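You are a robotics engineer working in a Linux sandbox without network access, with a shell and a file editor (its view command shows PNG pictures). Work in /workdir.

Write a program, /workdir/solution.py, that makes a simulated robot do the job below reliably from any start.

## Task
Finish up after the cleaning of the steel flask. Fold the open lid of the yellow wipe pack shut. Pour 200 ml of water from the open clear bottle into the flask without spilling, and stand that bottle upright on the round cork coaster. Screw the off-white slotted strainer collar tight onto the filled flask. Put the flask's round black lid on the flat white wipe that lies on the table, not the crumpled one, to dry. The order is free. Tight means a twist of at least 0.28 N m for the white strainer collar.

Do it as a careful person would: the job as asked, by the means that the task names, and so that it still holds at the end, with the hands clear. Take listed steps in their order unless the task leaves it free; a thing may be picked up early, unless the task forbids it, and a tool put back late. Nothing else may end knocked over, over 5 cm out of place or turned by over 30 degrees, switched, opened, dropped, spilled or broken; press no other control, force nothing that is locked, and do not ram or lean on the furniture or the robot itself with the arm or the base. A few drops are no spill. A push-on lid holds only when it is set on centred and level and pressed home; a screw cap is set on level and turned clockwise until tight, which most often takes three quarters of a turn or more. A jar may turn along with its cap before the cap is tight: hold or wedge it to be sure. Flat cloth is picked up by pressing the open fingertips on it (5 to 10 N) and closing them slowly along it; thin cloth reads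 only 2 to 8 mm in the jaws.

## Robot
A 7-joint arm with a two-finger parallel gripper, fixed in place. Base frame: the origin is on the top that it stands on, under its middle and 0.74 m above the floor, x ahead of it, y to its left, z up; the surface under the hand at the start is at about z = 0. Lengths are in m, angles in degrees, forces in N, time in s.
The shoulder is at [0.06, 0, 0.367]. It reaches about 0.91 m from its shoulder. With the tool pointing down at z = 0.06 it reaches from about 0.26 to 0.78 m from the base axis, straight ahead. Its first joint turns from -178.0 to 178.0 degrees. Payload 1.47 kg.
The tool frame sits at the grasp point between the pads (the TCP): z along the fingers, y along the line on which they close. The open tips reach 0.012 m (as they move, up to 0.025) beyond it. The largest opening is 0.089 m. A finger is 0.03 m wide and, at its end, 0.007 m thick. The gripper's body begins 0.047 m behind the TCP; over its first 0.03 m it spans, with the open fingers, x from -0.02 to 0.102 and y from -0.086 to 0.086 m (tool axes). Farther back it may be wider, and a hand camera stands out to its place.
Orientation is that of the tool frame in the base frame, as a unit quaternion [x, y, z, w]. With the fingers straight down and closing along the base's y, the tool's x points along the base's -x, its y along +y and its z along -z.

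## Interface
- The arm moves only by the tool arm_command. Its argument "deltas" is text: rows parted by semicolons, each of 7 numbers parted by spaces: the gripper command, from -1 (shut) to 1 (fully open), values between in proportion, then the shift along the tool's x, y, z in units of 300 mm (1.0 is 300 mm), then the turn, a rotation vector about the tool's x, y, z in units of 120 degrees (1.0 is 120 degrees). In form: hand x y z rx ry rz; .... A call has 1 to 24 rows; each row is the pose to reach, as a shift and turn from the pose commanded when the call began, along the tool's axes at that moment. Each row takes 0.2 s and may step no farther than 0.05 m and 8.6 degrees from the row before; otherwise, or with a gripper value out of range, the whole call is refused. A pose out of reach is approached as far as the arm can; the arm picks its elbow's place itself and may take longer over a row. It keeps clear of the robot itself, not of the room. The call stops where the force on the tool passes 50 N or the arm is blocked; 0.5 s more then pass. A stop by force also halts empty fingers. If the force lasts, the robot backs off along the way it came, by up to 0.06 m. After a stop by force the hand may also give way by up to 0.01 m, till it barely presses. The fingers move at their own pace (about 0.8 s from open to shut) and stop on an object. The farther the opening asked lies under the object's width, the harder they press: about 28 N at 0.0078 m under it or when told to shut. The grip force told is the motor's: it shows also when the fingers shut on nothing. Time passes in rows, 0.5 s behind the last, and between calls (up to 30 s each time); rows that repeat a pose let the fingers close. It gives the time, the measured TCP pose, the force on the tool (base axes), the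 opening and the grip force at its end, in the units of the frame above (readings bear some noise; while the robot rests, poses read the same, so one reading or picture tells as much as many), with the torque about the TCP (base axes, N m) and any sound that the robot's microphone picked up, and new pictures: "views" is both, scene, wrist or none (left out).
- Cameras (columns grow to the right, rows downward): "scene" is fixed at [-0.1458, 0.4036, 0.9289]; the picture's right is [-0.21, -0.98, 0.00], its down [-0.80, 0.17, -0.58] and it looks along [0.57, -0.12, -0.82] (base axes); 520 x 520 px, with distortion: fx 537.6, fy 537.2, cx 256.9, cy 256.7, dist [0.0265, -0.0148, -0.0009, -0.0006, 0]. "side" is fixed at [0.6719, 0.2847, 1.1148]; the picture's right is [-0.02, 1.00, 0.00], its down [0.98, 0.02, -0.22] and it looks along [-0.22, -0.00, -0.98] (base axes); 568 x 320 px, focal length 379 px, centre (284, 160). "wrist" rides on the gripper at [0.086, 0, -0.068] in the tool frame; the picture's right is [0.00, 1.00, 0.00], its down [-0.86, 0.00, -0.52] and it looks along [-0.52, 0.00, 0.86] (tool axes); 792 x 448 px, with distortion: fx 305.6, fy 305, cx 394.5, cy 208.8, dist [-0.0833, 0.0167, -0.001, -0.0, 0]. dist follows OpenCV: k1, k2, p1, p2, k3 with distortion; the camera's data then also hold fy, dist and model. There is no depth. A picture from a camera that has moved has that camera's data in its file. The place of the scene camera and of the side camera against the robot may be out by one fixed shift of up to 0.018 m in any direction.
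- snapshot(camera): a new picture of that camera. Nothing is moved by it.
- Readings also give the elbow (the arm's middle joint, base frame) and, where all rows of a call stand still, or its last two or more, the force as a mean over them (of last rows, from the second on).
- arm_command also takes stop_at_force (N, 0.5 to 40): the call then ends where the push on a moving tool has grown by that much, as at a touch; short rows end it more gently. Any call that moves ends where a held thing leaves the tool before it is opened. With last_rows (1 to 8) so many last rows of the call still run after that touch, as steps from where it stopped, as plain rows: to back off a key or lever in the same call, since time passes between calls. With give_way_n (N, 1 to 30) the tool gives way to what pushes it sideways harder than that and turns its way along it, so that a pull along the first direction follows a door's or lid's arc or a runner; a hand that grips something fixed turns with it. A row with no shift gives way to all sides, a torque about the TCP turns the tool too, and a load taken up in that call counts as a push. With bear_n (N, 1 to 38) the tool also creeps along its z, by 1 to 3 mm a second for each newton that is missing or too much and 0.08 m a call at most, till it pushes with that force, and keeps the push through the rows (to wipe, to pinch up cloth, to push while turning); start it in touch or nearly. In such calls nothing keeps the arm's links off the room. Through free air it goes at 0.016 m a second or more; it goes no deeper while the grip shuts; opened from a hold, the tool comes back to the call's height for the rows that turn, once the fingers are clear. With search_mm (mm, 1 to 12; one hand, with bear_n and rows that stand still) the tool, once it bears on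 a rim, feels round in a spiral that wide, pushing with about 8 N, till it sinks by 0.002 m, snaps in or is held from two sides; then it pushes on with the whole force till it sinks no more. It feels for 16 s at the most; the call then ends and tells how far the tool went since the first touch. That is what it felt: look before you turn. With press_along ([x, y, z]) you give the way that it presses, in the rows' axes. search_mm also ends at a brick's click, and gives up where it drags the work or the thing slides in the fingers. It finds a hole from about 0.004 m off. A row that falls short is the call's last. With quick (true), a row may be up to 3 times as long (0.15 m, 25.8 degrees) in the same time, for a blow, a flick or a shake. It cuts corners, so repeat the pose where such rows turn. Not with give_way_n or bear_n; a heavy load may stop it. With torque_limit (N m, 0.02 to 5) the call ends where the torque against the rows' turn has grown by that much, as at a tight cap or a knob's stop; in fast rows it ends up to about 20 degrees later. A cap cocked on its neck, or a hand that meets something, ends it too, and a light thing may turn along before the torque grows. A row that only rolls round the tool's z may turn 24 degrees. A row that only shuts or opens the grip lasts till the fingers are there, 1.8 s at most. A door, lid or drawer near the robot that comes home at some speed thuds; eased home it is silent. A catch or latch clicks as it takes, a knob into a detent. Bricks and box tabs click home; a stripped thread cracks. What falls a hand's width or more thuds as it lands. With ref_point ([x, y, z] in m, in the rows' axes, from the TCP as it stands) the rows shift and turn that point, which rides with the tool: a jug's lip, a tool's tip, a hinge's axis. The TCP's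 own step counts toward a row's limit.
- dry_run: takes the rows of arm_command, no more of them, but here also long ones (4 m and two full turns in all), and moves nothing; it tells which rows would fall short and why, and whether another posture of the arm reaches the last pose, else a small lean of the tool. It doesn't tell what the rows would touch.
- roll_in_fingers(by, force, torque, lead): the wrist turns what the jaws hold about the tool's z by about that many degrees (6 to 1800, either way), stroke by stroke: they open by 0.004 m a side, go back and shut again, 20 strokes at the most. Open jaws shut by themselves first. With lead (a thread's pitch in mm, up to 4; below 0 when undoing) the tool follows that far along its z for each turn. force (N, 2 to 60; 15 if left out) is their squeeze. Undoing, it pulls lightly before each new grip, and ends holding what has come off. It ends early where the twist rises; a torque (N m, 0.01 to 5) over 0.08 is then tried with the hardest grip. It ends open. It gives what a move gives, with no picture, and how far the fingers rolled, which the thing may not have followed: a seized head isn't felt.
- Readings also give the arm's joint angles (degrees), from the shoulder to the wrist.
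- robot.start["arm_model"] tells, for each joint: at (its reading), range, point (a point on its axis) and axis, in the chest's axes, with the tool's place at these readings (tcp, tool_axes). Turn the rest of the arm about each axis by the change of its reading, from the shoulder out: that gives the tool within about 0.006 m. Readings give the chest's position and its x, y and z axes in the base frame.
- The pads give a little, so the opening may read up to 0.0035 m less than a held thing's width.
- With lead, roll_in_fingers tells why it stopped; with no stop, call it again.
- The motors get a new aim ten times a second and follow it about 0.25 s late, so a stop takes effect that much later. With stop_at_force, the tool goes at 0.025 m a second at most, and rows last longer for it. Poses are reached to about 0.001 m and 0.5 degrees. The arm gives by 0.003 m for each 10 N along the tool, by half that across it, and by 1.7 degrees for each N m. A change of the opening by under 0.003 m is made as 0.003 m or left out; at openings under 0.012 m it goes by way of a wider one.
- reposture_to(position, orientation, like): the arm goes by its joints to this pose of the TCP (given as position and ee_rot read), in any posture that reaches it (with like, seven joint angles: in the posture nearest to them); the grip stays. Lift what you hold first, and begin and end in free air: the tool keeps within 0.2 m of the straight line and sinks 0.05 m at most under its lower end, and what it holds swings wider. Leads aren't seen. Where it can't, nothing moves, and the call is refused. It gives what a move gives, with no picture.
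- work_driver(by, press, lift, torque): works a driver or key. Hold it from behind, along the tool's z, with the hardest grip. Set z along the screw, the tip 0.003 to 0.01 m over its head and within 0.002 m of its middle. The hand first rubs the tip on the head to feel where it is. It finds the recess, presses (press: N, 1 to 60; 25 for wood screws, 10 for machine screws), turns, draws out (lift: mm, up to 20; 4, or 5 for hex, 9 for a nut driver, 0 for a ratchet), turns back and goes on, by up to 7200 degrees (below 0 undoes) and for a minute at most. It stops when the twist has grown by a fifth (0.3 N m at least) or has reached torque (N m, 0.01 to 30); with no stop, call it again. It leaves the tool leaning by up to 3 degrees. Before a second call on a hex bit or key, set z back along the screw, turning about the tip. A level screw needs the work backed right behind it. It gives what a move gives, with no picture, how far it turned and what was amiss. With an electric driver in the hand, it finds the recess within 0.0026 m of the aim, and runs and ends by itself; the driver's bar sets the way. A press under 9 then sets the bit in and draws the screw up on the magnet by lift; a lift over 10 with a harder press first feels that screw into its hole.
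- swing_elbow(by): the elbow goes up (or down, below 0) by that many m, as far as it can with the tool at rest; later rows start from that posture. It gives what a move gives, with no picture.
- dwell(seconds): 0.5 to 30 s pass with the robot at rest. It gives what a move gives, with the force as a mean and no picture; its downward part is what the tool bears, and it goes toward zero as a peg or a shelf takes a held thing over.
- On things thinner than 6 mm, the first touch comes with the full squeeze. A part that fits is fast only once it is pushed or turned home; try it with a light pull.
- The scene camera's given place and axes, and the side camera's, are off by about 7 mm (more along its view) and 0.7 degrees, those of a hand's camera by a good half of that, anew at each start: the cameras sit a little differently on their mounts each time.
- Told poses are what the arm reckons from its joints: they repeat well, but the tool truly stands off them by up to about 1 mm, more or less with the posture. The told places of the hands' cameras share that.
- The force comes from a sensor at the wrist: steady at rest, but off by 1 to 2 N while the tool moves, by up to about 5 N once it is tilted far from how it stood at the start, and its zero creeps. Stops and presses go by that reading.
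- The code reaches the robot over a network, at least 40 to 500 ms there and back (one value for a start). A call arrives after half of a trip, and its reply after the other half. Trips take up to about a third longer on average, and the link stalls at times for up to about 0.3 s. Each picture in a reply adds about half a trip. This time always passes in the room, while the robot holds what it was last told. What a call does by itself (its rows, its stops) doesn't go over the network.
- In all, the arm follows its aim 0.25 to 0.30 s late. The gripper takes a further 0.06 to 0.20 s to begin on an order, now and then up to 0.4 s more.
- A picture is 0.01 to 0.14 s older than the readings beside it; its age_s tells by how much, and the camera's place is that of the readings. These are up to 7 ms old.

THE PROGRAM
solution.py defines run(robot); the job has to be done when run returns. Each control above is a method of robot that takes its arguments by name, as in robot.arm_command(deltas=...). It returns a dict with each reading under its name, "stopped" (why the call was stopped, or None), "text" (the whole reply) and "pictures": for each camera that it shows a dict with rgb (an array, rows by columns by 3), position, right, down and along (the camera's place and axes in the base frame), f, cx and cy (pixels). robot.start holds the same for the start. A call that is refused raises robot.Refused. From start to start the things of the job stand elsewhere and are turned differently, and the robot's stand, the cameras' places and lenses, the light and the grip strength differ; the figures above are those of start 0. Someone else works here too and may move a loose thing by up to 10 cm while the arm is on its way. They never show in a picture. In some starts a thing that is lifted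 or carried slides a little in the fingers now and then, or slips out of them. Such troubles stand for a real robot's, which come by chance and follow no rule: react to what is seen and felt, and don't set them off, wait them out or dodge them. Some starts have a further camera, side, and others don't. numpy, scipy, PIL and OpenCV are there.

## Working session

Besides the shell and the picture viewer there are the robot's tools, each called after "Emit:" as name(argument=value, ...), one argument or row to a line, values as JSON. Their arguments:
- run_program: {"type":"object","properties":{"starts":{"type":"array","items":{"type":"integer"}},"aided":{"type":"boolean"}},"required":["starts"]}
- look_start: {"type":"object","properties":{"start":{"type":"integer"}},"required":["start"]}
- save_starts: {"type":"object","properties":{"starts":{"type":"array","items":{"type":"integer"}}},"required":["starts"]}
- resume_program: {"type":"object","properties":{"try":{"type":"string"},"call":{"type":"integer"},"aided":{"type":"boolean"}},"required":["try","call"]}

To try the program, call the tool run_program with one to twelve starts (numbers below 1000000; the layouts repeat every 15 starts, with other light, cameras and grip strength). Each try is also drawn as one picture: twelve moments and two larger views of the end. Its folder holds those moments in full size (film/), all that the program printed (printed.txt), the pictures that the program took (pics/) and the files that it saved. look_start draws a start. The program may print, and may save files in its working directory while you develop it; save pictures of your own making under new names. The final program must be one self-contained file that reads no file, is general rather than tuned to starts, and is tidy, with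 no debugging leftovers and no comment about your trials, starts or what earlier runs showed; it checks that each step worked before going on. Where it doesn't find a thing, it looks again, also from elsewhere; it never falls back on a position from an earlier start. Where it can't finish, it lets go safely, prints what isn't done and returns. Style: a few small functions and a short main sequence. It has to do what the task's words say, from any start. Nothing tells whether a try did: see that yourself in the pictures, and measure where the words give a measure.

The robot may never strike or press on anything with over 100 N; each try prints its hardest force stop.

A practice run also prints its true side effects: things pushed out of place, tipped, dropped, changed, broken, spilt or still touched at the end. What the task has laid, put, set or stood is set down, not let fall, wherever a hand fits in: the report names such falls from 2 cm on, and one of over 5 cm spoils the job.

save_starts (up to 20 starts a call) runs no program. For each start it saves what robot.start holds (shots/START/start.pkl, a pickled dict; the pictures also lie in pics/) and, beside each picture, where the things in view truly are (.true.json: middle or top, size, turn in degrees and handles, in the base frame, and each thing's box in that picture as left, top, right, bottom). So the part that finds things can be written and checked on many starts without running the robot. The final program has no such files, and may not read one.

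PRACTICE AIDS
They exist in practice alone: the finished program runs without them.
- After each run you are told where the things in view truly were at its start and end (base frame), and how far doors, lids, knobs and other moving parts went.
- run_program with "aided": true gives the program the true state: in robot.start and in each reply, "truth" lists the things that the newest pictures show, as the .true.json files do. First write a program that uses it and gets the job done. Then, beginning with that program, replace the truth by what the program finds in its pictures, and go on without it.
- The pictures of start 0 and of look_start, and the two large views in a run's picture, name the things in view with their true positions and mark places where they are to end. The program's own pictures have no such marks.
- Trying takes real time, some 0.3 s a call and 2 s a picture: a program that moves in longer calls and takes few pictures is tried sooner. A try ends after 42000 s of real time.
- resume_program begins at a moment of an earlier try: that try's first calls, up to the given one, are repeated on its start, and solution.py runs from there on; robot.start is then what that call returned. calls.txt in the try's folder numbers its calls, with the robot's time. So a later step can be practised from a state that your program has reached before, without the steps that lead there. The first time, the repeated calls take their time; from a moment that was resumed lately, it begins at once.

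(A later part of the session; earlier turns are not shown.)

Emit:
run_program(
  starts=[46,47,48,49,50,51,52,53,54,55,59,60],
)

```text
start 46: the program ran to its end; ended at 1098 s after 676 calls; force stops 0; side effects: none; picture: runs/026_start46/film.png
truly, at the start (base frame, m): wipe pack lid middle [0.693, 0.1, 0.345], turned to 115.0 degrees (shut 0.0, open 150.0); water bottle middle [0.353, 0.308, 0.36], turned 17.0 degrees; steel flask middle [0.504, 0.287, 0.377], turned 118.0 degrees; coaster middle [0.656, 0.474, 0.273], turned 71.0 degrees; black flask lid middle [0.465, 0.18, 0.283], turned -158.0 degrees; folded wipe middle [0.316, 0.196, 0.271], its own corners [[0.252, 0.261, 0.27], [0.414, 0.228, 0.27], [0.392, 0.17, 0.27], [0.256, 0.255, 0.271]], 63% lying open; battery cover middle [0.236, 0.413, 0.303], turned 15.0 degrees; flat remote back key middle [0.185, 0.394, 0.284], slid to -0.0 (shut 0.0, open 0.001); flat remote mute key middle [0.197, 0.395, 0.284], slid to -0.0 (shut 0.0, open 0.001); flat remote volume down key middle [0.183, 0.408, 0.284], slid to -0.0 (shut 0.0, open 0.001); flat remote control middle [0.24, 0.401, 0.277], turned 8.0 degrees; rounded remote control middle [0.282, 0.425, 0.295], turned 15.0 degrees
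truly, at the end (base frame, m): wipe pack lid middle [0.655, 0.085, 0.32], turned to -0.0 degrees (shut 0.0, open 150.0); water bottle middle [0.655, 0.473, 0.366], turned 47.0 degrees; steel flask middle [0.509, 0.278, 0.377], turned 86.0 degrees; coaster middle [0.656, 0.474, 0.273], turned 71.0 degrees; black flask lid middle [0.312, 0.196, 0.283], turned -148.0 degrees; folded wipe middle [0.317, 0.196, 0.27], its own corners [[0.252, 0.26, 0.27], [0.414, 0.229, 0.27], [0.393, 0.171, 0.27], [0.257, 0.255, 0.271]], 63% lying open; white strainer collar middle [0.509, 0.278, 0.484], turned -168.0 degrees; used toothpick middle [0.398, 0.097, 0.271], turned -24.0 degrees; crumpled wipe middle [0.452, 0.041, 0.278], its own corners [[0.386, 0.018, 0.275], [0.471, -0.01, 0.28], [0.53, 0.063, 0.279], [0.369, 0.056, 0.273]], 51% lying open; blue bottle cap middle [0.534, 0.461, 0.429], turned 0.0 degrees; fresh wipe middle [0.652, 0.084, 0.294], its own corners [[0.599, 0.138, 0.293], [0.651, 0.008, 0.293], [0.687, 0.022, 0.294], [0.634, 0.152, 0.294]], 43% lying open; wet wipe pack middle [0.656, 0.085, 0.296], turned -68.0 degrees
truly, parts that move: wipe pack lid turns from 0 (shut) to 150 (open) degrees: 115 at the start, -0 to 115 on the way, -0 at the end; flat remote back key slides from 0 (shut) to 1 (open) mm: -0 at the start, -0 to -0 on the way, -0 at the end; flat remote mute key slides from 0 (shut) to 1 (open) mm: -0 at the start, -0 to -0 on the way, -0 at the end; flat remote volume down key slides from 0 (shut) to 1 (open) mm: -0 at the start, -0 to -0 on the way, -0 at the end; flat remote brighter key slides from 0 (shut) to 1 (open) mm: -0 at the start, -0 to -0 on the way, -0 at the end; flat remote channel up key slides from 0 (shut) to 1 (open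) mm: -0 at the start, -0 to -0 on the way, -0 at the end; flat remote number nine key slides from 0 (shut) to 1 (open) mm: -0 at the start, -0 to -0 on the way, -0 at the end; flat remote channel down key slides from 0 (shut) to 1 (open) mm: -0 at the start, -0 to -0 on the way, -0 at the end
poured 210 of 321
twist 0.35

start 47: the program ran to its end; ended at 1375 s after 846 calls; force stops 6, the hardest at 50 N; side effects: spilled 10 ml or g; something was spilt; picture: runs/026_start47/film.png
truly, at the start (base frame, m): wipe pack lid middle [0.561, -0.419, 0.345], turned to 115.0 degrees (shut 0.0, open 150.0); water bottle middle [0.537, -0.075, 0.36], turned 134.0 degrees; steel flask middle [0.598, -0.142, 0.377], turned -136.0 degrees; coaster middle [0.94, -0.048, 0.273], turned 169.0 degrees; black flask lid middle [0.458, -0.211, 0.283], turned -110.0 degrees; folded wipe middle [0.362, -0.085, 0.271], its own corners [[0.362, 0.006, 0.27], [0.454, -0.131, 0.27], [0.398, -0.157, 0.27], [0.361, -0.001, 0.271]], 63% lying open; battery cover middle [0.459, 0.125, 0.303], turned -30.0 degrees; flat remote control middle [0.454, 0.114, 0.277], turned -37.0 degrees; rounded remote control middle [0.5, 0.101, 0.295], turned -30.0 degrees
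truly, at the end (base frame, m): wipe pack lid middle [0.523, -0.403, 0.32], turned to -0.0 degrees (shut 0.0, open 150.0); water bottle middle [0.94, -0.047, 0.366], turned 179.0 degrees; steel flask middle [0.615, -0.175, 0.377], turned 127.0 degrees; coaster middle [0.94, -0.048, 0.273], turned 169.0 degrees; black flask lid middle [0.361, -0.079, 0.283], turned -38.0 degrees; folded wipe middle [0.361, -0.084, 0.27], its own corners [[0.361, 0.006, 0.27], [0.453, -0.131, 0.27], [0.396, -0.157, 0.27], [0.36, -0.001, 0.271]], 63% lying open; white strainer collar middle [0.615, -0.175, 0.484], turned -3.0 degrees; used toothpick middle [0.351, -0.212, 0.271], turned -69.0 degrees; blue bottle cap middle [0.704, -0.052, 0.429], turned -45.0 degrees; crumpled wipe middle [0.349, -0.291, 0.278], its own corners [[0.286, -0.26, 0.275], [0.326, -0.34, 0.28], [0.419, -0.33, 0.279], [0.301, -0.221, 0.273]], 51% lying open
truly, parts that move: wipe pack lid turns from 0 (shut) to 150 (open) degrees: 115 at the start, -0 to 115 on the way, -0 at the end; flat remote brighter key slides from 0 (shut) to 1 (open) mm: -0 at the start, -0 to -0 on the way, -0 at the end; flat remote number nine key slides from 0 (shut) to 1 (open) mm: -0 at the start, -0 to -0 on the way, -0 at the end; flat remote number six key slides from 0 (shut) to 1 (open) mm: -0 at the start, -0 to -0 on the way, -0 at the end; flat remote number three key slides from 0 (shut) to 1 (open) mm: -0 at the start, -0 to -0 on the way, -0 at the end; flat remote power key slides from 0 (shut) to 1 (open) mm: -0 at the start, -0 to -0 on the way, -0 at the end; flat remote channel up key slides from 0 (shut) to 1 (open) mm: -0 at the start, -0 to -0 on the way, -0 at the end; flat remote channel down key slides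 from 0 (shut) to 1 (open) mm: -0 at the start, -0 to -0 on the way, -0 at the end
poured 205 of 386
twist 0.10
twist 0.10
twist 0.14
twist 0.37

start 48: the program ran to its end; ended at 1135 s after 737 calls; force stops 0; side effects: none; picture: runs/026_start48/film.png
truly, at the start (base frame, m): wipe pack lid middle [0.571, 0.49, 0.075], turned to 115.0 degrees (shut 0.0, open 150.0); water bottle middle [0.62, 0.131, 0.09], turned 135.0 degrees; steel flask middle [0.602, 0.243, 0.107], turned -31.0 degrees; coaster middle [0.217, 0.469, 0.003], turned -40.0 degrees; black flask lid middle [0.692, 0.319, 0.013], turned 15.0 degrees; folded wipe middle [0.769, 0.155, 0.001], its own corners [[0.769, 0.065, 0.0], [0.677, 0.202, 0.0], [0.734, 0.228, 0.0], [0.77, 0.072, 0.001]], 63% lying open; blue bottle cap middle [0.428, 0.123, 0.159], turned 135.0 degrees; frosted bottle middle [0.428, 0.123, 0.082], turned 135.0 degrees
truly, at the end (base frame, m): wipe pack lid middle [0.608, 0.474, 0.05], turned to -0.0 degrees (shut 0.0, open 150.0); water bottle middle [0.216, 0.468, 0.096], turned -145.0 degrees; steel flask middle [0.605, 0.243, 0.107], turned -37.0 degrees; coaster middle [0.217, 0.469, 0.003], turned -40.0 degrees; black flask lid middle [0.692, 0.319, 0.013], turned 15.0 degrees; folded wipe middle [0.769, 0.155, 0.001], its own corners [[0.769, 0.065, 0.0], [0.677, 0.202, 0.0], [0.734, 0.228, 0.0], [0.77, 0.072, 0.001]], 63% lying open; blue bottle cap middle [0.428, 0.123, 0.159], turned 135.0 degrees; white strainer collar middle [0.605, 0.243, 0.214], turned -51.0 degrees; frosted bottle middle [0.428, 0.123, 0.082], turned 135.0 degrees; white bottle cap middle [0.41, -0.014, 0.009], turned 135.0 degrees; steel cup middle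 [0.363, 0.394, 0.026], turned 135.0 degrees
truly, parts that move: wipe pack lid turns from 0 (shut) to 150 (open) degrees: 115 at the start, -0 to 115 on the way, -0 at the end; flat remote power key slides from 0 (shut) to 1 (open) mm: -0 at the start, -0 to -0 on the way, -0 at the end; flat remote number three key slides from 0 (shut) to 1 (open) mm: -0 at the start, -0 to -0 on the way, -0 at the end; flat remote number six key slides from 0 (shut) to 1 (open) mm: -0 at the start, -0 to -0 on the way, -0 at the end; flat remote number nine key slides from 0 (shut) to 1 (open) mm: -0 at the start, -0 to -0 on the way, -0 at the end; flat remote brighter key slides from 0 (shut) to 1 (open) mm: -0 at the start, -0 to -0 on the way, -0 at the end; flat remote number two key slides from 0 (shut) to 1 (open) mm: -0 at the start, -0 to -0 on the way, -0 at the end
poured 196 of 335
Trouble (put the black lid on the flat wipe): found no clear way
Trouble (put the black lid on the flat wipe): found no clear way
Trouble (put the black lid on the flat wipe): found no clear way
Trouble (put the black lid on the flat wipe): found no clear way
Trouble (put the black lid on the flat wipe): found no clear way
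twist 0.36
Not done: put the black lid on the flat wipe

start 49: the program ran to its end; ended at 1092 s after 587 calls; force stops 0; side effects: none; picture: runs/026_start49/film.png
truly, at the start (base frame, m): wipe pack lid middle [0.535, 0.454, 0.075], turned to 115.0 degrees (shut 0.0, open 150.0); water bottle middle [0.526, 0.081, 0.09], turned -140.0 degrees; steel flask middle [0.505, 0.184, 0.107], turned -40.0 degrees; coaster middle [0.087, 0.414, 0.003], turned 46.0 degrees; black flask lid middle [0.591, 0.236, 0.013], turned -152.0 degrees; folded wipe middle [0.734, 0.12, 0.001], its own corners [[0.734, 0.029, 0.0], [0.642, 0.166, 0.0], [0.698, 0.192, 0.0], [0.735, 0.036, 0.001]], 63% lying open; blue bottle cap middle [0.392, 0.087, 0.159], turned 135.0 degrees
truly, at the end (base frame, m): wipe pack lid middle [0.573, 0.438, 0.05], turned to -0.0 degrees (shut 0.0, open 150.0); water bottle middle [0.088, 0.413, 0.095], turned 28.0 degrees; steel flask middle [0.506, 0.182, 0.107], turned -49.0 degrees; coaster middle [0.087, 0.414, 0.003], turned 46.0 degrees; black flask lid middle [0.72, 0.116, 0.013], turned -140.0 degrees; folded wipe middle [0.735, 0.12, 0.0], its own corners [[0.733, 0.029, 0.0], [0.644, 0.167, 0.0], [0.701, 0.193, 0.0], [0.734, 0.036, 0.001]], 63% lying open; blue bottle cap middle [0.392, 0.087, 0.159], turned 135.0 degrees; white strainer collar middle [0.506, 0.182, 0.214], turned -9.0 degrees; frosted bottle middle [0.392, 0.087, 0.082], turned 135.0 degrees; white bottle cap middle [0.375, -0.05, 0.009], turned 135.0 degrees; new toothpick middle [0.259, -0.072, 0.002], turned 155.0 degrees; new toothpick middle [0.256, -0.076, 0.002], turned 156.0 degrees; new toothpick middle [0.255, -0.082, 0.002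], turned 155.0 degrees; steel cup middle [0.327, 0.359, 0.026], turned 135.0 degrees
truly, parts that move: wipe pack lid turns from 0 (shut) to 150 (open) degrees: 115 at the start, -0 to 115 on the way, -0 at the end; flat remote number six key slides from 0 (shut) to 1 (open) mm: -0 at the start, -0 to -0 on the way, -0 at the end; flat remote number nine key slides from 0 (shut) to 1 (open) mm: -0 at the start, -0 to -0 on the way, -0 at the end; flat remote brighter key slides from 0 (shut) to 1 (open) mm: -0 at the start, -0 to -0 on the way, -0 at the end; flat remote power key slides from 0 (shut) to 1 (open) mm: -0 at the start, -0 to -0 on the way, -0 at the end; flat remote number three key slides from 0 (shut) to 1 (open) mm: -0 at the start, -0 to -0 on the way, -0 at the end
poured 205 of 364
twist 0.41

start 50: the program ran to its end; ended at 985 s after 617 calls; force stops 1, the hardest at 50 N; side effects: none; picture: runs/026_start50/film.png
truly, at the start (base frame, m): wipe pack lid middle [0.571, 0.49, 0.075], turned to 115.0 degrees (shut 0.0, open 150.0); water bottle middle [0.572, 0.136, 0.09], turned 40.0 degrees; steel flask middle [0.581, 0.252, 0.107], turned -127.0 degrees; coaster middle [0.044, 0.287, 0.003], turned 39.0 degrees; black flask lid middle [0.686, 0.304, 0.013], turned 135.0 degrees; folded wipe middle [0.769, 0.155, 0.001], its own corners [[0.769, 0.065, 0.0], [0.677, 0.202, 0.0], [0.734, 0.228, 0.0], [0.77, 0.072, 0.001]], 63% lying open
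truly, at the end (base frame, m): wipe pack lid middle [0.607, 0.473, 0.05], turned to -0.0 degrees (shut 0.0, open 150.0); water bottle middle [0.043, 0.286, 0.095], turned 124.0 degrees; steel flask middle [0.586, 0.255, 0.107], turned -148.0 degrees; coaster middle [0.044, 0.287, 0.003], turned 39.0 degrees; black flask lid middle [0.753, 0.155, 0.013], turned -134.0 degrees; folded wipe middle [0.77, 0.155, 0.0], its own corners [[0.768, 0.064, 0.0], [0.678, 0.203, 0.0], [0.735, 0.228, 0.0], [0.769, 0.071, 0.001]], 63% lying open; blue bottle cap middle [0.428, 0.123, 0.159], turned 135.0 degrees; white strainer collar middle [0.586, 0.255, 0.214], turned -61.0 degrees; frosted bottle middle [0.428, 0.123, 0.082], turned 135.0 degrees; white bottle cap middle [0.41, -0.014, 0.009], turned 135.0 degrees; new toothpick middle [0.294, -0.036, 0.002], turned 155.0 degrees; new toothpick middle [0.291, -0.041, 0.002], turned 156.0 degrees; new toothpick middle [0.291, -0.046, 0.002], turned 155.0 degrees; new toothpick middle [0.287, -0.051, 0.002], turned 154.0 degrees; toothpick tray middle [0.286, -0.053, 0.005], turned 155.0 degrees; new toothpick middle [0.284, -0.055, 0.002], turned 156.0 degrees
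truly, parts that move: wipe pack lid turns from 0 (shut) to 150 (open) degrees: 115 at the start, -0 to 115 on the way, -0 at the end; flat remote power key slides from 0 (shut) to 1 (open) mm: -0 at the start, -0 to -0 on the way, -0 at the end; flat remote number three key slides from 0 (shut) to 1 (open) mm: -0 at the start, -0 to -0 on the way, -0 at the end; flat remote number six key slides from 0 (shut) to 1 (open) mm: -0 at the start, -0 to -0 on the way, -0 at the end; flat remote number nine key slides from 0 (shut) to 1 (open) mm: -0 at the start, -0 to -0 on the way, -0 at the end; flat remote brighter key slides from 0 (shut) to 1 (open) mm: -0 at the start, -0 to -0 on the way, -0 at the end; flat remote channel up key slides from 0 (shut) to 1 (open) mm: -0 at the start, -0 to -0 on the way, -0 at the end
poured 197 of 350
Trouble (put the black lid on the flat wipe): the lid is not where it was
twist 0.37

start 51: the program ran to its end; ended at 1205 s after 684 calls; force stops 0; side effects: spilled 37 ml or g; something was spilt; picture: runs/026_start51/film.png
truly, at the start (base frame, m): wipe pack lid middle [0.693, 0.1, 0.345], turned to 115.0 degrees (shut 0.0, open 150.0); water bottle middle [0.434, 0.431, 0.36], turned 163.0 degrees; steel flask middle [0.512, 0.288, 0.377], turned 105.0 degrees; coaster middle [0.737, 0.481, 0.273], turned 69.0 degrees; black flask lid middle [0.489, 0.182, 0.283], turned -105.0 degrees; folded wipe middle [0.316, 0.196, 0.271], its own corners [[0.252, 0.261, 0.27], [0.414, 0.228, 0.27], [0.392, 0.17, 0.27], [0.256, 0.255, 0.271]], 63% lying open; used toothpick middle [0.398, 0.097, 0.271], turned -24.0 degrees; crumpled wipe middle [0.452, 0.041, 0.278], its own corners [[0.386, 0.018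, 0.275], [0.471, -0.01, 0.28], [0.53, 0.063, 0.279], [0.369, 0.056, 0.273]], 51% lying open
truly, at the end (base frame, m): wipe pack lid middle [0.655, 0.085, 0.32], turned to -0.0 degrees (shut 0.0, open 150.0); water bottle middle [0.736, 0.482, 0.366], turned -166.0 degrees; steel flask middle [0.523, 0.279, 0.377], turned 47.0 degrees; coaster middle [0.737, 0.481, 0.273], turned 69.0 degrees; black flask lid middle [0.308, 0.201, 0.283], turned -84.0 degrees; folded wipe middle [0.317, 0.196, 0.27], its own corners [[0.254, 0.262, 0.27], [0.415, 0.226, 0.27], [0.392, 0.168, 0.27], [0.258, 0.256, 0.271]], 63% lying open; white strainer collar middle [0.523, 0.279, 0.484], turned 120.0 degrees; used toothpick middle [0.398, 0.097, 0.271], turned -24.0 degrees; crumpled wipe middle [0.452, 0.041, 0.278], its own corners [[0.386, 0.018, 0.275], [0.471, -0.01, 0.28], [0.53, 0.063, 0.279], [0.369, 0.056, 0.273]], 51% lying open; blue bottle cap middle [0.534, 0.461, 0.429], turned 0.0 degrees; fresh wipe middle [0.652, 0.084, 0.294], its own corners [[0.599, 0.138, 0.293], [0.651, 0.008, 0.293], [0.687, 0.022, 0.294], [0.634, 0.152, 0.294]], 43% lying open; wet wipe pack middle [0.656, 0.085, 0.296], turned -68.0 degrees
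truly, parts that move: wipe pack lid turns from 0 (shut) to 150 (open) degrees: 115 at the start, -0 to 115 on the way, -0 at the end; flat remote number six key slides from 0 (shut) to 1 (open) mm: -0 at the start, -0 to -0 on the way, -0 at the end; flat remote number nine key slides from 0 (shut) to 1 (open) mm: -0 at the start, -0 to -0 on the way, -0 at the end; flat remote number three key slides from 0 (shut) to 1 (open) mm: -0 at the start, -0 to -0 on the way, -0 at the end; flat remote brighter key slides from 0 (shut) to 1 (open) mm: -0 at the start, -0 to -0 on the way, -0 at the end; flat remote power key slides from 0 (shut) to 1 (open) mm: -0 at the start, -0 to -0 on the way, -0 at the end; flat remote channel up key slides from 0 (shut) to 1 (open) mm: -0 at the start, -0 to -0 on the way, -0 at the end; flat remote channel down key slides from 0 (shut) to 1 (open) mm: -0 at the start, -0 to -0 on the way, -0 at the end
poured 247 of 382
twist 0.32

start 52: the program ran to its end; ended at 1071 s after 661 calls; force stops 0; side effects: none; picture: runs/026_start52/film.png
truly, at the start (base frame, m): wipe pack lid middle [0.631, -0.348, 0.345], turned to 115.0 degrees (shut 0.0, open 150.0); water bottle middle [0.582, 0.011, 0.36], turned -45.0 degrees; steel flask middle [0.647, -0.05, 0.377], turned 35.0 degrees; coaster middle [0.903, -0.077, 0.273], turned -84.0 degrees; black flask lid middle [0.506, -0.14, 0.283], turned -131.0 degrees; folded wipe middle [0.433, -0.014, 0.271], its own corners [[0.433, 0.077, 0.27], [0.525, -0.06, 0.27], [0.468, -0.086, 0.27], [0.432, 0.07, 0.271]], 63% lying open
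truly, at the end (base frame, m): wipe pack lid middle [0.594, -0.332, 0.32], turned to -0.0 degrees (shut 0.0, open 150.0); water bottle middle [0.902, -0.076, 0.366], turned 46.0 degrees; steel flask middle [0.652, -0.057, 0.377], turned 17.0 degrees; coaster middle [0.903, -0.077, 0.273], turned -84.0 degrees; black flask lid middle [0.431, -0.011, 0.283], turned -133.0 degrees; folded wipe middle [0.433, -0.014, 0.27], its own corners [[0.432, 0.077, 0.27], [0.525, -0.059, 0.27], [0.469, -0.086, 0.27], [0.431, 0.07, 0.271]], 63% lying open; white strainer collar middle [0.652, -0.057, 0.484], turned 82.0 degrees; used toothpick middle [0.421, -0.142, 0.271], turned -69.0 degrees; crumpled wipe middle [0.42, -0.22, 0.278], its own corners [[0.357, -0.19, 0.275], [0.396, -0.269, 0.28], [0.49, -0.26, 0.279], [0.371, -0.151, 0.273]], 51% lying open
truly, parts that move: wipe pack lid turns from 0 (shut) to 150 (open) degrees: 115 at the start, -0 to 115 on the way, -0 at the end; flat remote number nine key slides from 0 (shut) to 1 (open) mm: -0 at the start, -0 to -0 on the way, -0 at the end; flat remote number six key slides from 0 (shut) to 1 (open) mm: -0 at the start, -0 to -0 on the way, -0 at the end; flat remote brighter key slides from 0 (shut) to 1 (open) mm: -0 at the start, -0 to -0 on the way, -0 at the end; flat remote number three key slides from 0 (shut) to 1 (open) mm: -0 at the start, -0 to -0 on the way, -0 at the end; flat remote power key slides from 0 (shut) to 1 (open) mm: -0 at the start, -0 to -0 on the way, -0 at the end; flat remote channel up key slides from 0 (shut) to 1 (open) mm: -0 at the start, -0 to -0 on the way, -0 at the end; flat remote channel down key slides from 0 (shut) to 1 (open) mm: -0 at the start, -0 to -0 on the way, -0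 at the end
poured 198 of 362
twist 0.36

start 53: the program ran to its end; ended at 1961 s after 1202 calls; force stops 0; side effects: none; picture: runs/026_start53/film.png
truly, at the start (base frame, m): wipe pack lid middle [0.693, 0.1, 0.345], turned to 115.0 degrees (shut 0.0, open 150.0); water bottle middle [0.435, 0.315, 0.36], turned -179.0 degrees; steel flask middle [0.665, 0.411, 0.377], turned 172.0 degrees; coaster middle [0.808, 0.434, 0.273], turned 77.0 degrees; black flask lid middle [0.506, 0.155, 0.283], turned 94.0 degrees; folded wipe middle [0.316, 0.196, 0.271], its own corners [[0.252, 0.261, 0.27], [0.414, 0.228, 0.27], [0.392, 0.17, 0.27], [0.256, 0.255, 0.271]], 63% lying open
truly, at the end (base frame, m): wipe pack lid middle [0.655, 0.085, 0.32], turned to -0.0 degrees (shut 0.0, open 150.0); water bottle middle [0.806, 0.432, 0.366], turned 127.0 degrees; steel flask middle [0.666, 0.418, 0.377], turned 100.0 degrees; coaster middle [0.808, 0.434, 0.273], turned 77.0 degrees; black flask lid middle [0.315, 0.195, 0.283], turned 82.0 degrees; folded wipe middle [0.316, 0.198, 0.27], its own corners [[0.251, 0.261, 0.27], [0.413, 0.233, 0.27], [0.393, 0.174, 0.27], [0.255, 0.255, 0.271]], 63% lying open; crumpled wipe middle [0.452, 0.041, 0.278], its own corners [[0.386, 0.018, 0.275], [0.471, -0.01, 0.28], [0.53, 0.063, 0.279], [0.369, 0.056, 0.273]], 51% lying open; used toothpick middle [0.398, 0.097, 0.271], turned -24.0 degrees; white strainer collar middle [0.666, 0.418, 0.484], turned 129.0 degrees; blue bottle cap middle [0.534, 0.461, 0.429], turned 0.0 degrees; fresh wipe middle [0.652, 0.084, 0.294], its own corners [[0.599, 0.138, 0.293], [0.651, 0.008, 0.293], [0.686, 0.022, 0.294], [0.634, 0.152, 0.294]], 42%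 lying open; wet wipe pack middle [0.656, 0.085, 0.296], turned -68.0 degrees
truly, parts that move: wipe pack lid turns from 0 (shut) to 150 (open) degrees: 115 at the start, -0 to 115 on the way, -0 at the end; flat remote power key slides from 0 (shut) to 1 (open) mm: -0 at the start, -0 to -0 on the way, -0 at the end; flat remote number three key slides from 0 (shut) to 1 (open) mm: -0 at the start, -0 to -0 on the way, -0 at the end; flat remote number six key slides from 0 (shut) to 1 (open) mm: -0 at the start, -0 to -0 on the way, -0 at the end; flat remote number nine key slides from 0 (shut) to 1 (open) mm: -0 at the start, -0 to -0 on the way, -0 at the end; flat remote brighter key slides from 0 (shut) to 1 (open) mm: -0 at the start, -0 to -0 on the way, -0 at the end; flat remote number two key slides from 0 (shut) to 1 (open) mm: -0 at the start, -0 to -0 on the way, -0 at the end; flat remote channel up key slides from 0 (shut) to 1 (open) mm: -0 at the start, -0 to -0 on the way, -0 at the end
Trouble (pour 200 ml into the flask): found no clear way
Trouble (pour 200 ml into the flask): found no clear way
Trouble (pour 200 ml into the flask): found no clear way
Trouble (pour 200 ml into the flask): found no clear way
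poured 186 of 293
twist 0.36
Not done: pour 200 ml into the flask

start 54: the program ran to its end; ended at 858 s after 576 calls; force stops 0; side effects: none; picture: runs/026_start54/film.png
truly, at the start (base frame, m): wipe pack lid middle [0.49, -0.56, 0.345], turned to 115.0 degrees (shut 0.0, open 150.0); water bottle middle [0.441, -0.202, 0.36], turned -45.0 degrees; steel flask middle [0.533, -0.261, 0.377], turned -158.0 degrees; coaster middle [0.888, -0.234, 0.273], turned -49.0 degrees; black flask lid middle [0.396, -0.336, 0.283], turned -94.0 degrees; folded wipe middle [0.292, -0.226, 0.271], its own corners [[0.292, -0.135, 0.27], [0.383, -0.272, 0.27], [0.327, -0.298, 0.27], [0.291, -0.142, 0.271]], 63% lying open; used toothpick middle [0.28, -0.354, 0.271], turned -69.0 degrees
truly, at the end (base frame, m): wipe pack lid middle [0.453, -0.545, 0.32], turned to -0.0 degrees (shut 0.0, open 150.0); water bottle middle [0.889, -0.236, 0.366], turned 25.0 degrees; steel flask middle [0.531, -0.272, 0.377], turned 139.0 degrees; coaster middle [0.888, -0.234, 0.273], turned -49.0 degrees; black flask lid middle [0.295, -0.226, 0.283], turned -63.0 degrees; folded wipe middle [0.293, -0.227, 0.27], its own corners [[0.296, -0.136, 0.27], [0.384, -0.276, 0.27], [0.326, -0.3, 0.27], [0.295, -0.143, 0.271]], 64% lying open; white strainer collar middle [0.531, -0.272, 0.484], turned -9.0 degrees; blue bottle cap middle [0.633, -0.193, 0.429], turned -45.0 degrees; used toothpick middle [0.28, -0.354, 0.271], turned -69.0 degrees; crumpled wipe middle [0.278, -0.432, 0.278], its own corners [[0.215, -0.402, 0.275], [0.255, -0.481, 0.28], [0.348, -0.472, 0.279], [0.23, -0.363, 0.273]], 51% lying open; frosted bottle middle [0.633, -0.193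, 0.352], turned -45.0 degrees; battery cover middle [0.388, -0.017, 0.303], turned -30.0 degrees; rounded remote control middle [0.429, -0.04, 0.295], turned -30.0 degrees
truly, parts that move: wipe pack lid turns from 0 (shut) to 150 (open) degrees: 115 at the start, -0 to 115 on the way, -0 at the end; flat remote power key slides from 0 (shut) to 1 (open) mm: -0 at the start, -0 to -0 on the way, -0 at the end; flat remote number three key slides from 0 (shut) to 1 (open) mm: -0 at the start, -0 to -0 on the way, -0 at the end; flat remote number six key slides from 0 (shut) to 1 (open) mm: -0 at the start, -0 to -0 on the way, -0 at the end; flat remote number nine key slides from 0 (shut) to 1 (open) mm: -0 at the start, -0 to -0 on the way, -0 at the end; flat remote brighter key slides from 0 (shut) to 1 (open) mm: -0 at the start, -0 to -0 on the way, -0 at the end; flat remote channel down key slides from 0 (shut) to 1 (open) mm: -0 at the start, -0 to -0 on the way, -0 at the end
poured 216 of 339
twist 0.36

start 55: the program ran to its end; ended at 987 s after 574 calls; force stops 0; side effects: none; picture: runs/026_start55/film.png
truly, at the start (base frame, m): wipe pack lid middle [0.693, 0.1, 0.345], turned to 115.0 degrees (shut 0.0, open 150.0); water bottle middle [0.404, 0.319, 0.36], turned 0.0 degrees; steel flask middle [0.506, 0.341, 0.377], turned 168.0 degrees; coaster middle [0.73, 0.444, 0.273], turned 147.0 degrees; black flask lid middle [0.48, 0.15, 0.283], turned 0.0 degrees; folded wipe middle [0.316, 0.196, 0.271], its own corners [[0.252, 0.261, 0.27], [0.414, 0.228, 0.27], [0.392, 0.17, 0.27], [0.256, 0.255, 0.271]], 63% lying open; used toothpick middle [0.398, 0.097, 0.271], turned -24.0 degrees; crumpled wipe middle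 [0.452, 0.041, 0.278], its own corners [[0.386, 0.018, 0.275], [0.471, -0.01, 0.28], [0.53, 0.063, 0.279], [0.369, 0.056, 0.273]], 51% lying open
truly, at the end (base frame, m): wipe pack lid middle [0.655, 0.085, 0.32], turned to -0.0 degrees (shut 0.0, open 150.0); water bottle middle [0.728, 0.442, 0.366], turned 58.0 degrees; steel flask middle [0.515, 0.332, 0.377], turned 114.0 degrees; coaster middle [0.73, 0.444, 0.273], turned 147.0 degrees; black flask lid middle [0.311, 0.197, 0.283], turned -10.0 degrees; folded wipe middle [0.316, 0.196, 0.27], its own corners [[0.253, 0.261, 0.27], [0.414, 0.228, 0.27], [0.392, 0.17, 0.27], [0.257, 0.256, 0.271]], 63% lying open; white strainer collar middle [0.515, 0.332, 0.484], turned 41.0 degrees; used toothpick middle [0.398, 0.097, 0.271], turned -24.0 degrees; crumpled wipe middle [0.452, 0.041, 0.278], its own corners [[0.386, 0.018, 0.275], [0.471, -0.01, 0.28], [0.53, 0.063, 0.279], [0.369, 0.056, 0.273]], 51% lying open; blue bottle cap middle [0.534, 0.461, 0.429], turned 0.0 degrees; fresh wipe middle [0.652, 0.084, 0.294], its own corners [[0.599, 0.138, 0.293], [0.651, 0.008, 0.293], [0.686, 0.022, 0.294], [0.634, 0.152, 0.294]], 42% lying open; wet wipe pack middle [0.656, 0.085, 0.296], turned -68.0 degrees
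truly, parts that move: wipe pack lid turns from 0 (shut) to 150 (open) degrees: 115 at the start, -0 to 115 on the way, -0 at the end; flat remote number three key slides from 0 (shut) to 1 (open) mm: -0 at the start, -0 to -0 on the way, -0 at the end; flat remote power key slides from 0 (shut) to 1 (open) mm: -0 at the start, -0 to -0 on the way, -0 at the end; flat remote number six key slides from 0 (shut) to 1 (open) mm: -0 at the start, -0 to -0 on the way, -0 at the end; flat remote number nine key slides from 0 (shut) to 1 (open) mm: -0 at the start, -0 to -0 on the way, -0 at the end; flat remote brighter key slides from 0 (shut) to 1 (open) mm: -0 at the start, -0 to -0 on the way, -0 at the end; flat remote channel up key slides from 0 (shut) to 1 (open) mm: -0 at the start, -0 to -0 on the way, -0 at the end
poured 194 of 327
twist 0.35

start 59: the program ran to its end; ended at 1014 s after 570 calls; force stops 1, the hardest at 50 N; side effects: none; picture: runs/026_start59/film.png
truly, at the start (base frame, m): wipe pack lid middle [0.606, 0.454, 0.075], turned to 115.0 degrees (shut 0.0, open 150.0); water bottle middle [0.686, 0.075, 0.09], turned -45.0 degrees; steel flask middle [0.597, 0.165, 0.107], turned 104.0 degrees; coaster middle [0.159, 0.368, 0.003], turned 16.0 degrees; black flask lid middle [0.721, 0.246, 0.013], turned 44.0 degrees; folded wipe middle [0.805, 0.12, 0.001], its own corners [[0.804, 0.029, 0.0], [0.713, 0.166, 0.0], [0.769, 0.192, 0.0], [0.805, 0.036, 0.001]], 63% lying open; blue bottle cap middle [0.463, 0.087, 0.159], turned 135.0 degrees
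truly, at the end (base frame, m): wipe pack lid middle [0.643, 0.438, 0.05], turned to -0.0 degrees (shut 0.0, open 150.0); water bottle middle [0.159, 0.365, 0.096], turned 52.0 degrees; steel flask middle [0.598, 0.165, 0.107], turned 100.0 degrees; coaster middle [0.159, 0.368, 0.003], turned 16.0 degrees; black flask lid middle [0.792, 0.116, 0.013], turned -50.0 degrees; folded wipe middle [0.804, 0.12, 0.0], its own corners [[0.804, 0.03, 0.0], [0.713, 0.167, 0.0], [0.769, 0.193, 0.0], [0.804, 0.037, 0.001]], 63% lying open; blue bottle cap middle [0.463, 0.087, 0.159], turned 135.0 degrees; white strainer collar middle [0.598, 0.165, 0.214], turned -80.0 degrees; frosted bottle middle [0.463, 0.087, 0.082], turned 135.0 degrees; white bottle cap middle [0.445, -0.05, 0.009], turned 135.0 degrees; new toothpick middle [0.33, -0.072, 0.002], turned 155.0 degrees; new toothpick middle [0.327, -0.076, 0.002], turned 156.0 degrees; new toothpick middle [0.326, -0.082, 0.002], turned 155.0 degrees; new toothpick middle [0.323, -0.086, 0.002], turned 154.0 degrees; toothpick tray middle [0.322, -0.088, 0.005], turned 155.0 degrees; new toothpick middle [0.32, -0.09, 0.002], turned 156.0 degrees
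truly, parts that move: wipe pack lid turns from 0 (shut) to 150 (open) degrees: 115 at the start, -0 to 115 on the way, -0 at the end; flat remote number three key slides from 0 (shut) to 1 (open) mm: -0 at the start, -0 to -0 on the way, -0 at the end; flat remote number six key slides from 0 (shut) to 1 (open) mm: -0 at the start, -0 to -0 on the way, -0 at the end; flat remote number nine key slides from 0 (shut) to 1 (open) mm: -0 at the start, -0 to -0 on the way, -0 at the end; flat remote power key slides from 0 (shut) to 1 (open) mm: -0 at the start, -0 to -0 on the way, -0 at the end; flat remote brighter key slides from 0 (shut) to 1 (open) mm: -0 at the start, -0 to -0 on the way, -0 at the end; flat remote channel up key slides from 0 (shut) to 1 (open) mm: -0 at the start, -0 to -0 on the way, -0 at the end
poured 194 of 361
twist 0.35

start 60: the program ran to its end; ended at 895 s after 579 calls; force stops 0; side effects: none; picture: runs/026_start60/film.png
truly, at the start (base frame, m): wipe pack lid middle [0.571, 0.49, 0.075], turned to 115.0 degrees (shut 0.0, open 150.0); water bottle middle [0.62, 0.131, 0.09], turned 135.0 degrees; steel flask middle [0.519, 0.188, 0.107], turned -4.0 degrees; coaster middle [0.198, 0.331, 0.003], turned 127.0 degrees; black flask lid middle [0.686, 0.304, 0.013], turned 135.0 degrees; folded wipe middle [0.769, 0.155, 0.001], its own corners [[0.769, 0.065, 0.0], [0.677, 0.202, 0.0], [0.734, 0.228, 0.0], [0.77, 0.072, 0.001]], 63% lying open; blue bottle cap middle [0.428, 0.123, 0.159], turned 135.0 degrees; steel cup middle [0.363, 0.394, 0.026], turned 135.0 degrees; frosted bottle middle [0.428, 0.123, 0.082], turned 135.0 degrees
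truly, at the end (base frame, m): wipe pack lid middle [0.608, 0.474, 0.05], turned to -0.0 degrees (shut 0.0, open 150.0); water bottle middle [0.198, 0.332, 0.096], turned -118.0 degrees; steel flask middle [0.519, 0.19, 0.107], turned -11.0 degrees; coaster middle [0.198, 0.331, 0.003], turned 127.0 degrees; black flask lid middle [0.755, 0.153, 0.013], turned 72.0 degrees; folded wipe middle [0.768, 0.155, 0.0], its own corners [[0.768, 0.064, 0.0], [0.677, 0.202, 0.0], [0.734, 0.228, 0.0], [0.769, 0.072, 0.001]], 63% lying open; blue bottle cap middle [0.428, 0.123, 0.159], turned 135.0 degrees; white strainer collar middle [0.519, 0.19, 0.214], turned -84.0 degrees; frosted bottle middle [0.428, 0.123, 0.082], turned 135.0 degrees; white bottle cap middle [0.41, -0.014, 0.009], turned 135.0 degrees; new toothpick middle [0.294, -0.036, 0.002], turned 155.0 degrees; new toothpick middle [0.291, -0.041, 0.002], turned 156.0 degrees; new toothpick middle [0.291, -0.046, 0.002], turned 155.0 degrees; new toothpick middle [0.287, -0.051, 0.002], turned 154.0 degrees; toothpick tray middle [0.286, -0.053, 0.005], turned 155.0 degrees; new toothpick middle [0.284, -0.055, 0.002], turned 156.0 degrees
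truly, parts that move: wipe pack lid turns from 0 (shut) to 150 (open) degrees: 115 at the start, -0 to 115 on the way, -0 at the end; flat remote power key slides from 0 (shut) to 1 (open) mm: -0 at the start, -0 to -0 on the way, -0 at the end; flat remote number three key slides from 0 (shut) to 1 (open) mm: -0 at the start, -0 to -0 on the way, -0 at the end; flat remote number six key slides from 0 (shut) to 1 (open) mm: -0 at the start, -0 to -0 on the way, -0 at the end; flat remote number nine key slides from 0 (shut) to 1 (open) mm: -0 at the start, -0 to -0 on the way, -0 at the end; flat remote brighter key slides from 0 (shut) to 1 (open) mm: -0 at the start, -0 to -0 on the way, -0 at the end
poured 216 of 345
twist 0.35
```

```bash
cd /workdir && for s in 46 47 48 49 50 51 52 53 54 55 59 60; do echo "== $s"; grep -E "WEIGHT|TIP|slide|TROUBLE|TWIST|END|reply" runs/026_start$s/log.txt | cut -c1-200 | head -30; done
```

```text
== 46
  140 #82   reply click None F [ 0.67 -0.54  6.73] w 0.0 
  307 #199 WEIGHT 320.8
  307 #199 TIP from 320.8 to 120.8 tilt 92.60 twist 63
  319 #206   slide bottle [  0.8   0.7 -11. ] score 0.47
  457 #297 WEIGHT 136.7
  457 #297 TIP from 120.8 to 105.0 tilt 93.78 twist 63
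  469 #304   slide bottle [  4.1   0.9 -11. ] score 0.47
  601 #394 WEIGHT 110.6
  871 #540   slide collar [-0.6  0.4  0. ] score 0.37
 1014 #620   reply None stopped in row 4: the torque grew by the amount asked; the commanded pose is now the measured one F [ 0.4 -0.2  1.2] w 0.0887 
 1050 #643 TWIST 0.35
 1098 #675 END real 4778
== 47
  135 #83   reply click None F [ 0.9  -1.76 15.67] w 0.0 
  356 #229 WEIGHT 386.0
  356 #229 TIP from 386.0 to 186.0 tilt 88.12 twist -62
  367 #236   slide bottle [  9.    1.9 -13. ] score 0.53
  498 #327 WEIGHT 181.5
  752 #466   slide collar [0.6 0.4 0. ] score 0.35
  890 #545   reply None stopped in row 5: the torque grew by the amount asked; the commanded pose is now the measured one F [ 1.63 -2.17 18.28] w 0.0888 
  902 #552   reply None stopped in row 4: the force on the tool passed its limit at 50 N (the readings are from after the stop); the commanded pose is now the measured one F [ 1.19 -0.05 19.43] w 0.08
  916 #561   reply None stopped in row 4: the force on the tool passed its limit at 50 N (the readings are from after the stop); the commanded pose is now the measured one F [ 0.05 -1.25 42.74] w 0.08
  930 #571   reply None stopped in row 4: the force on the tool passed its limit at 50 N (the readings are from after the stop); the commanded pose is now the measured one F [-2.05 -2.31 44.15] w 0.08
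  947 #582 TWIST 0.10
 1099 #672   reply None stopped in row 3: the torque grew by the amount asked; the commanded pose is now the measured one F [-0.3  0.1  1. ] w 0.0884 
 1112 #680   reply None stopped in row 4: the force on the tool passed its limit at 50 N (the readings are from after the stop); the commanded pose is now the measured one F [ 2.56 -0.45 41.55] w 0.08
 1122 #687   reply None stopped in row 3: the force on the tool passed its limit at 50 N (the readings are from after the stop); the commanded pose is now the measured one F [ 0.3 -0.6  2.2] w 0.0884 
 1131 #693   reply None stopped in row 4: the force on the tool passed its limit at 50 N (the readings are from after the stop); the commanded pose is now the measured one F [-0.61 -4.18 35.1 ] w 0.08
 1149 #705 TWIST 0.14
 1223 #749   reply None stopped in row 3: the torque grew by the amount asked; the commanded pose is now the measured one F [-0.2  0.   1.5] w 0.0884 
 1254 #768 TWIST 0.37
 1375 #845 END real 4829
== 48
  189 #129   reply click None F [ 0.22  1.35 11.28] w 0.0 
  359 #248 WEIGHT 335.2
  359 #248 TIP from 335.2 to 135.2 tilt 91.54 twist 62
  371 #255   slide bottle [ 3.   0.2 -1. ] score 0.52
  501 #346 WEIGHT 139.6
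  634 #431 TROUBLE found no clear way ['lid_to_wipe:1161', 'carry:1029', 'cheapest:325']
  686 #464 TROUBLE found no clear way ['lid_to_wipe:1161', 'carry:1029', 'cheapest:325']
  738 #497 TROUBLE found no clear way ['lid_to_wipe:1161', 'carry:1029', 'cheapest:325']
  790 #530 TROUBLE found no clear way ['lid_to_wipe:1161', 'carry:1029', 'cheapest:325']
  841 #561 TROUBLE found no clear way ['lid_to_wipe:1161', 'carry:1029', 'cheapest:325']
  924 #606   slide collar [-0.7 -0.5 -1. ] score 0.34
 1061 #686   reply None stopped in row 4: the torque grew by the amount asked; the commanded pose is now the measured one F [-1.5 -0.5  1.1] w 0.0888 
 1089 #705 TWIST 0.36
 1135 #738 END real 4192
== 49
  152 #83   reply click None F [ 0.15 -0.35 20.86] w 0.0 
  355 #203 WEIGHT 364.0
  355 #203 TIP from 364.0 to 164.0 tilt 89.50 twist 62
  368 #210   slide bottle [-1.4  0.1 -0. ] score 0.56
  522 #301 WEIGHT 158.7
  849 #455   slide collar [0.3 0.7 0. ] score 0.42
 1007 #536   reply None stopped in row 5: the torque grew by the amount asked; the commanded pose is now the measured one F [-2.2  -2.15 18.08] w 0.0884 
 1044 #557 TWIST 0.41
 1091 #588 END real 4312
== 50
  117 #77   reply None None F [-0.3 -0.2 -0.1] w 0.0 SHORT
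  126 #83   reply click stopped in row 3: the force on the tool passed its limit at 50 N (the readings are from after the stop); the commanded pose is now the measured one F [-0.4 -0.4  1.6] w 0.0 
  293 #199 WEIGHT 350.4
  293 #199 TIP from 350.4 to 150.4 tilt 90.41 twist 63
  305 #206   slide bottle [ 3.   0.1 -2. ] score 0.57
  435 #297 WEIGHT 153.1
  598 #386 TROUBLE the lid is not where it was ['lid_to_wipe:1161', 'carry:1030', 'reach_for:987', 'confirm:1304', 'confirm:966']
  772 #482   slide collar [-0.9 -0.1 -0. ] score 0.31
  910 #564   reply None stopped in row 3: the torque grew by the amount asked; the commanded pose is now the measured one F [-0.5 -0.9  0.8] w 0.0888 
  940 #585 TWIST 0.37
  985 #618 END real 4243
== 51
  154 #82   reply click None F [ 2.41 -0.07 10.51] w 0.0 
  344 #201 WEIGHT 382.3
  344 #201 TIP from 382.3 to 182.3 tilt 88.36 twist 62
  357 #208   slide bottle [  7.5   1.1 -15. ] score 0.48
  505 #299 WEIGHT 214.5
  505 #299 TIP from 182.3 to 150.1 tilt 90.44 twist 62
  518 #306   slide bottle [11.1  0.8 -6. ] score 0.48
  662 #396 WEIGHT 135.3
  939 #539   slide collar [-0.7  0.4 -1. ] score 0.30
 1093 #619   reply None stopped in row 3: the torque grew by the amount asked; the commanded pose is now the measured one F [0.  1.6 0.3] w 0.0887 
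 1150 #653 TWIST 0.32
 1204 #685 END real 5153
== 52
  131 #81   reply click None F [-0.14 -0.65 15.83] w 0.0 
  305 #199 WEIGHT 361.8
  305 #199 TIP from 361.8 to 161.8 tilt 89.64 twist -70
  316 #206   slide bottle [-0.6 -0.6  0. ] score 0.54
  446 #297 WEIGHT 163.5
  780 #482   slide collar [-0.6 -0.1 -0. ] score 0.30
  916 #561   reply None stopped in row 4: the torque grew by the amount asked; the commanded pose is now the measured one F [-1.  -0.9  0.1] w 0.0889 
  950 #584 TWIST 0.36
 1071 #662 END real 4315
== 53
  212 #130   reply click None F [ 1.31  0.38 11.41] w 0.0 
  339 #209 TROUBLE found no clear way ['pour:1142', 'cheapest:325']
  466 #282 TROUBLE found no clear way ['pour:1142', 'cheapest:325']
  592 #354 TROUBLE found no clear way ['pour:1142', 'cheapest:325']
  710 #422 TROUBLE found no clear way ['pour:1142', 'cheapest:325']
  868 #522 WEIGHT 293.3
  868 #522 TIP from 293.3 to 93.3 tilt 94.00 twist -64
  881 #529   slide bottle [ 4.1 -0.  -1. ] score 0.45
 1016 #620 WEIGHT 108.1
 1016 #620 TIP from 93.3 to 78.5 tilt 94.00 twist -64
 1029 #627   slide bottle [ 5.3 -0.7 -1. ] score 0.44
 1158 #717 WEIGHT 107.1
 1158 #717 TIP from 78.5 to 64.7 tilt 94.00 twist -64
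 1171 #724   slide bottle [ 7.5 -0.6 -1. ] score 0.43
 1298 #814 WEIGHT 106.9
 1658 #1005   slide collar [-2.9 -0.7 -2. ] score 0.35
 1802 #1085   reply None stopped in row 4: the torque grew by the amount asked; the commanded pose is now the measured one F [0.2 0.5 0.6] w 0.0888 
 1838 #1109 TWIST 0.36
 1960 #1186 END real 5248
== 54
  119 #79   reply click None F [ 0.89 -0.68  5.97] w 0.0 
  279 #200 WEIGHT 339.4
  279 #200 TIP from 339.4 to 139.4 tilt 91.23 twist -64
  289 #207   slide bottle [ 6.8 -1.1  0. ] score 0.52
  414 #298 WEIGHT 123.8
  656 #440   slide collar [ 1.  -0.2  2. ] score 0.35
  785 #519   reply None stopped in row 3: the torque grew by the amount asked; the commanded pose is now the measured one F [0.5 0.2 1.2] w 0.0888 
  824 #546 TWIST 0.36
  858 #576 END real 3656
== 55
  143 #81   reply click None F [2.33 0.22 7.29] w 0.0 
  327 #200 WEIGHT 326.9
  327 #200 TIP from 326.9 to 126.9 tilt 92.15 twist -64
  339 #207   slide bottle [ 0.7 -1.4  0. ] score 0.55
  483 #298 WEIGHT 133.3
  746 #438   slide collar [-1.5 -0.7 -2. ] score 0.27
  900 #519   reply None stopped in row 3: the torque grew by the amount asked; the commanded pose is now the measured one F [0.3 1.1 1.4] w 0.0888 
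  938 #543 TWIST 0.35
  986 #575 END real 4209
== 59
  135 #77   reply None None F [-0.3  0.  -0.1] w 0.0 SHORT
  143 #82   reply click stopped in row 3: the force on the tool passed its limit at 50 N (the readings are from after the stop); the commanded pose is now the measured one F [-0.2  0.2  0.9] w 0.0 
  337 #199 WEIGHT 360.8
  337 #199 TIP from 360.8 to 160.8 tilt 89.70 twist 66
  350 #206   slide bottle [ 0.8  0.8 -1. ] score 0.56
  501 #297 WEIGHT 166.5
  786 #442   slide collar [-1.2 -0.7 -1. ] score 0.31
  936 #522   reply None stopped in row 4: the torque grew by the amount asked; the commanded pose is now the measured one F [-0.8 -0.9  1.4] w 0.0888 
  967 #540 TWIST 0.35
 1013 #571 END real 4307
== 60
  124 #81   reply click None F [-1.28 -0.23 16.6 ] w 0.0 
  294 #200 WEIGHT 345.0
  294 #200 TIP from 345.0 to 145.0 tilt 90.82 twist 65
  306 #207   slide bottle [-0.2  0.5  0. ] score 0.60
  436 #298 WEIGHT 129.0
  692 #448   slide collar [-0.6  0.2  1. ] score 0.41
  825 #529   reply None stopped in row 5: the torque grew by the amount asked; the commanded pose is now the measured one F [-1.77 -2.73 18.09] w 0.0883 
  854 #548 TWIST 0.35
  895 #580 END real 3927
```

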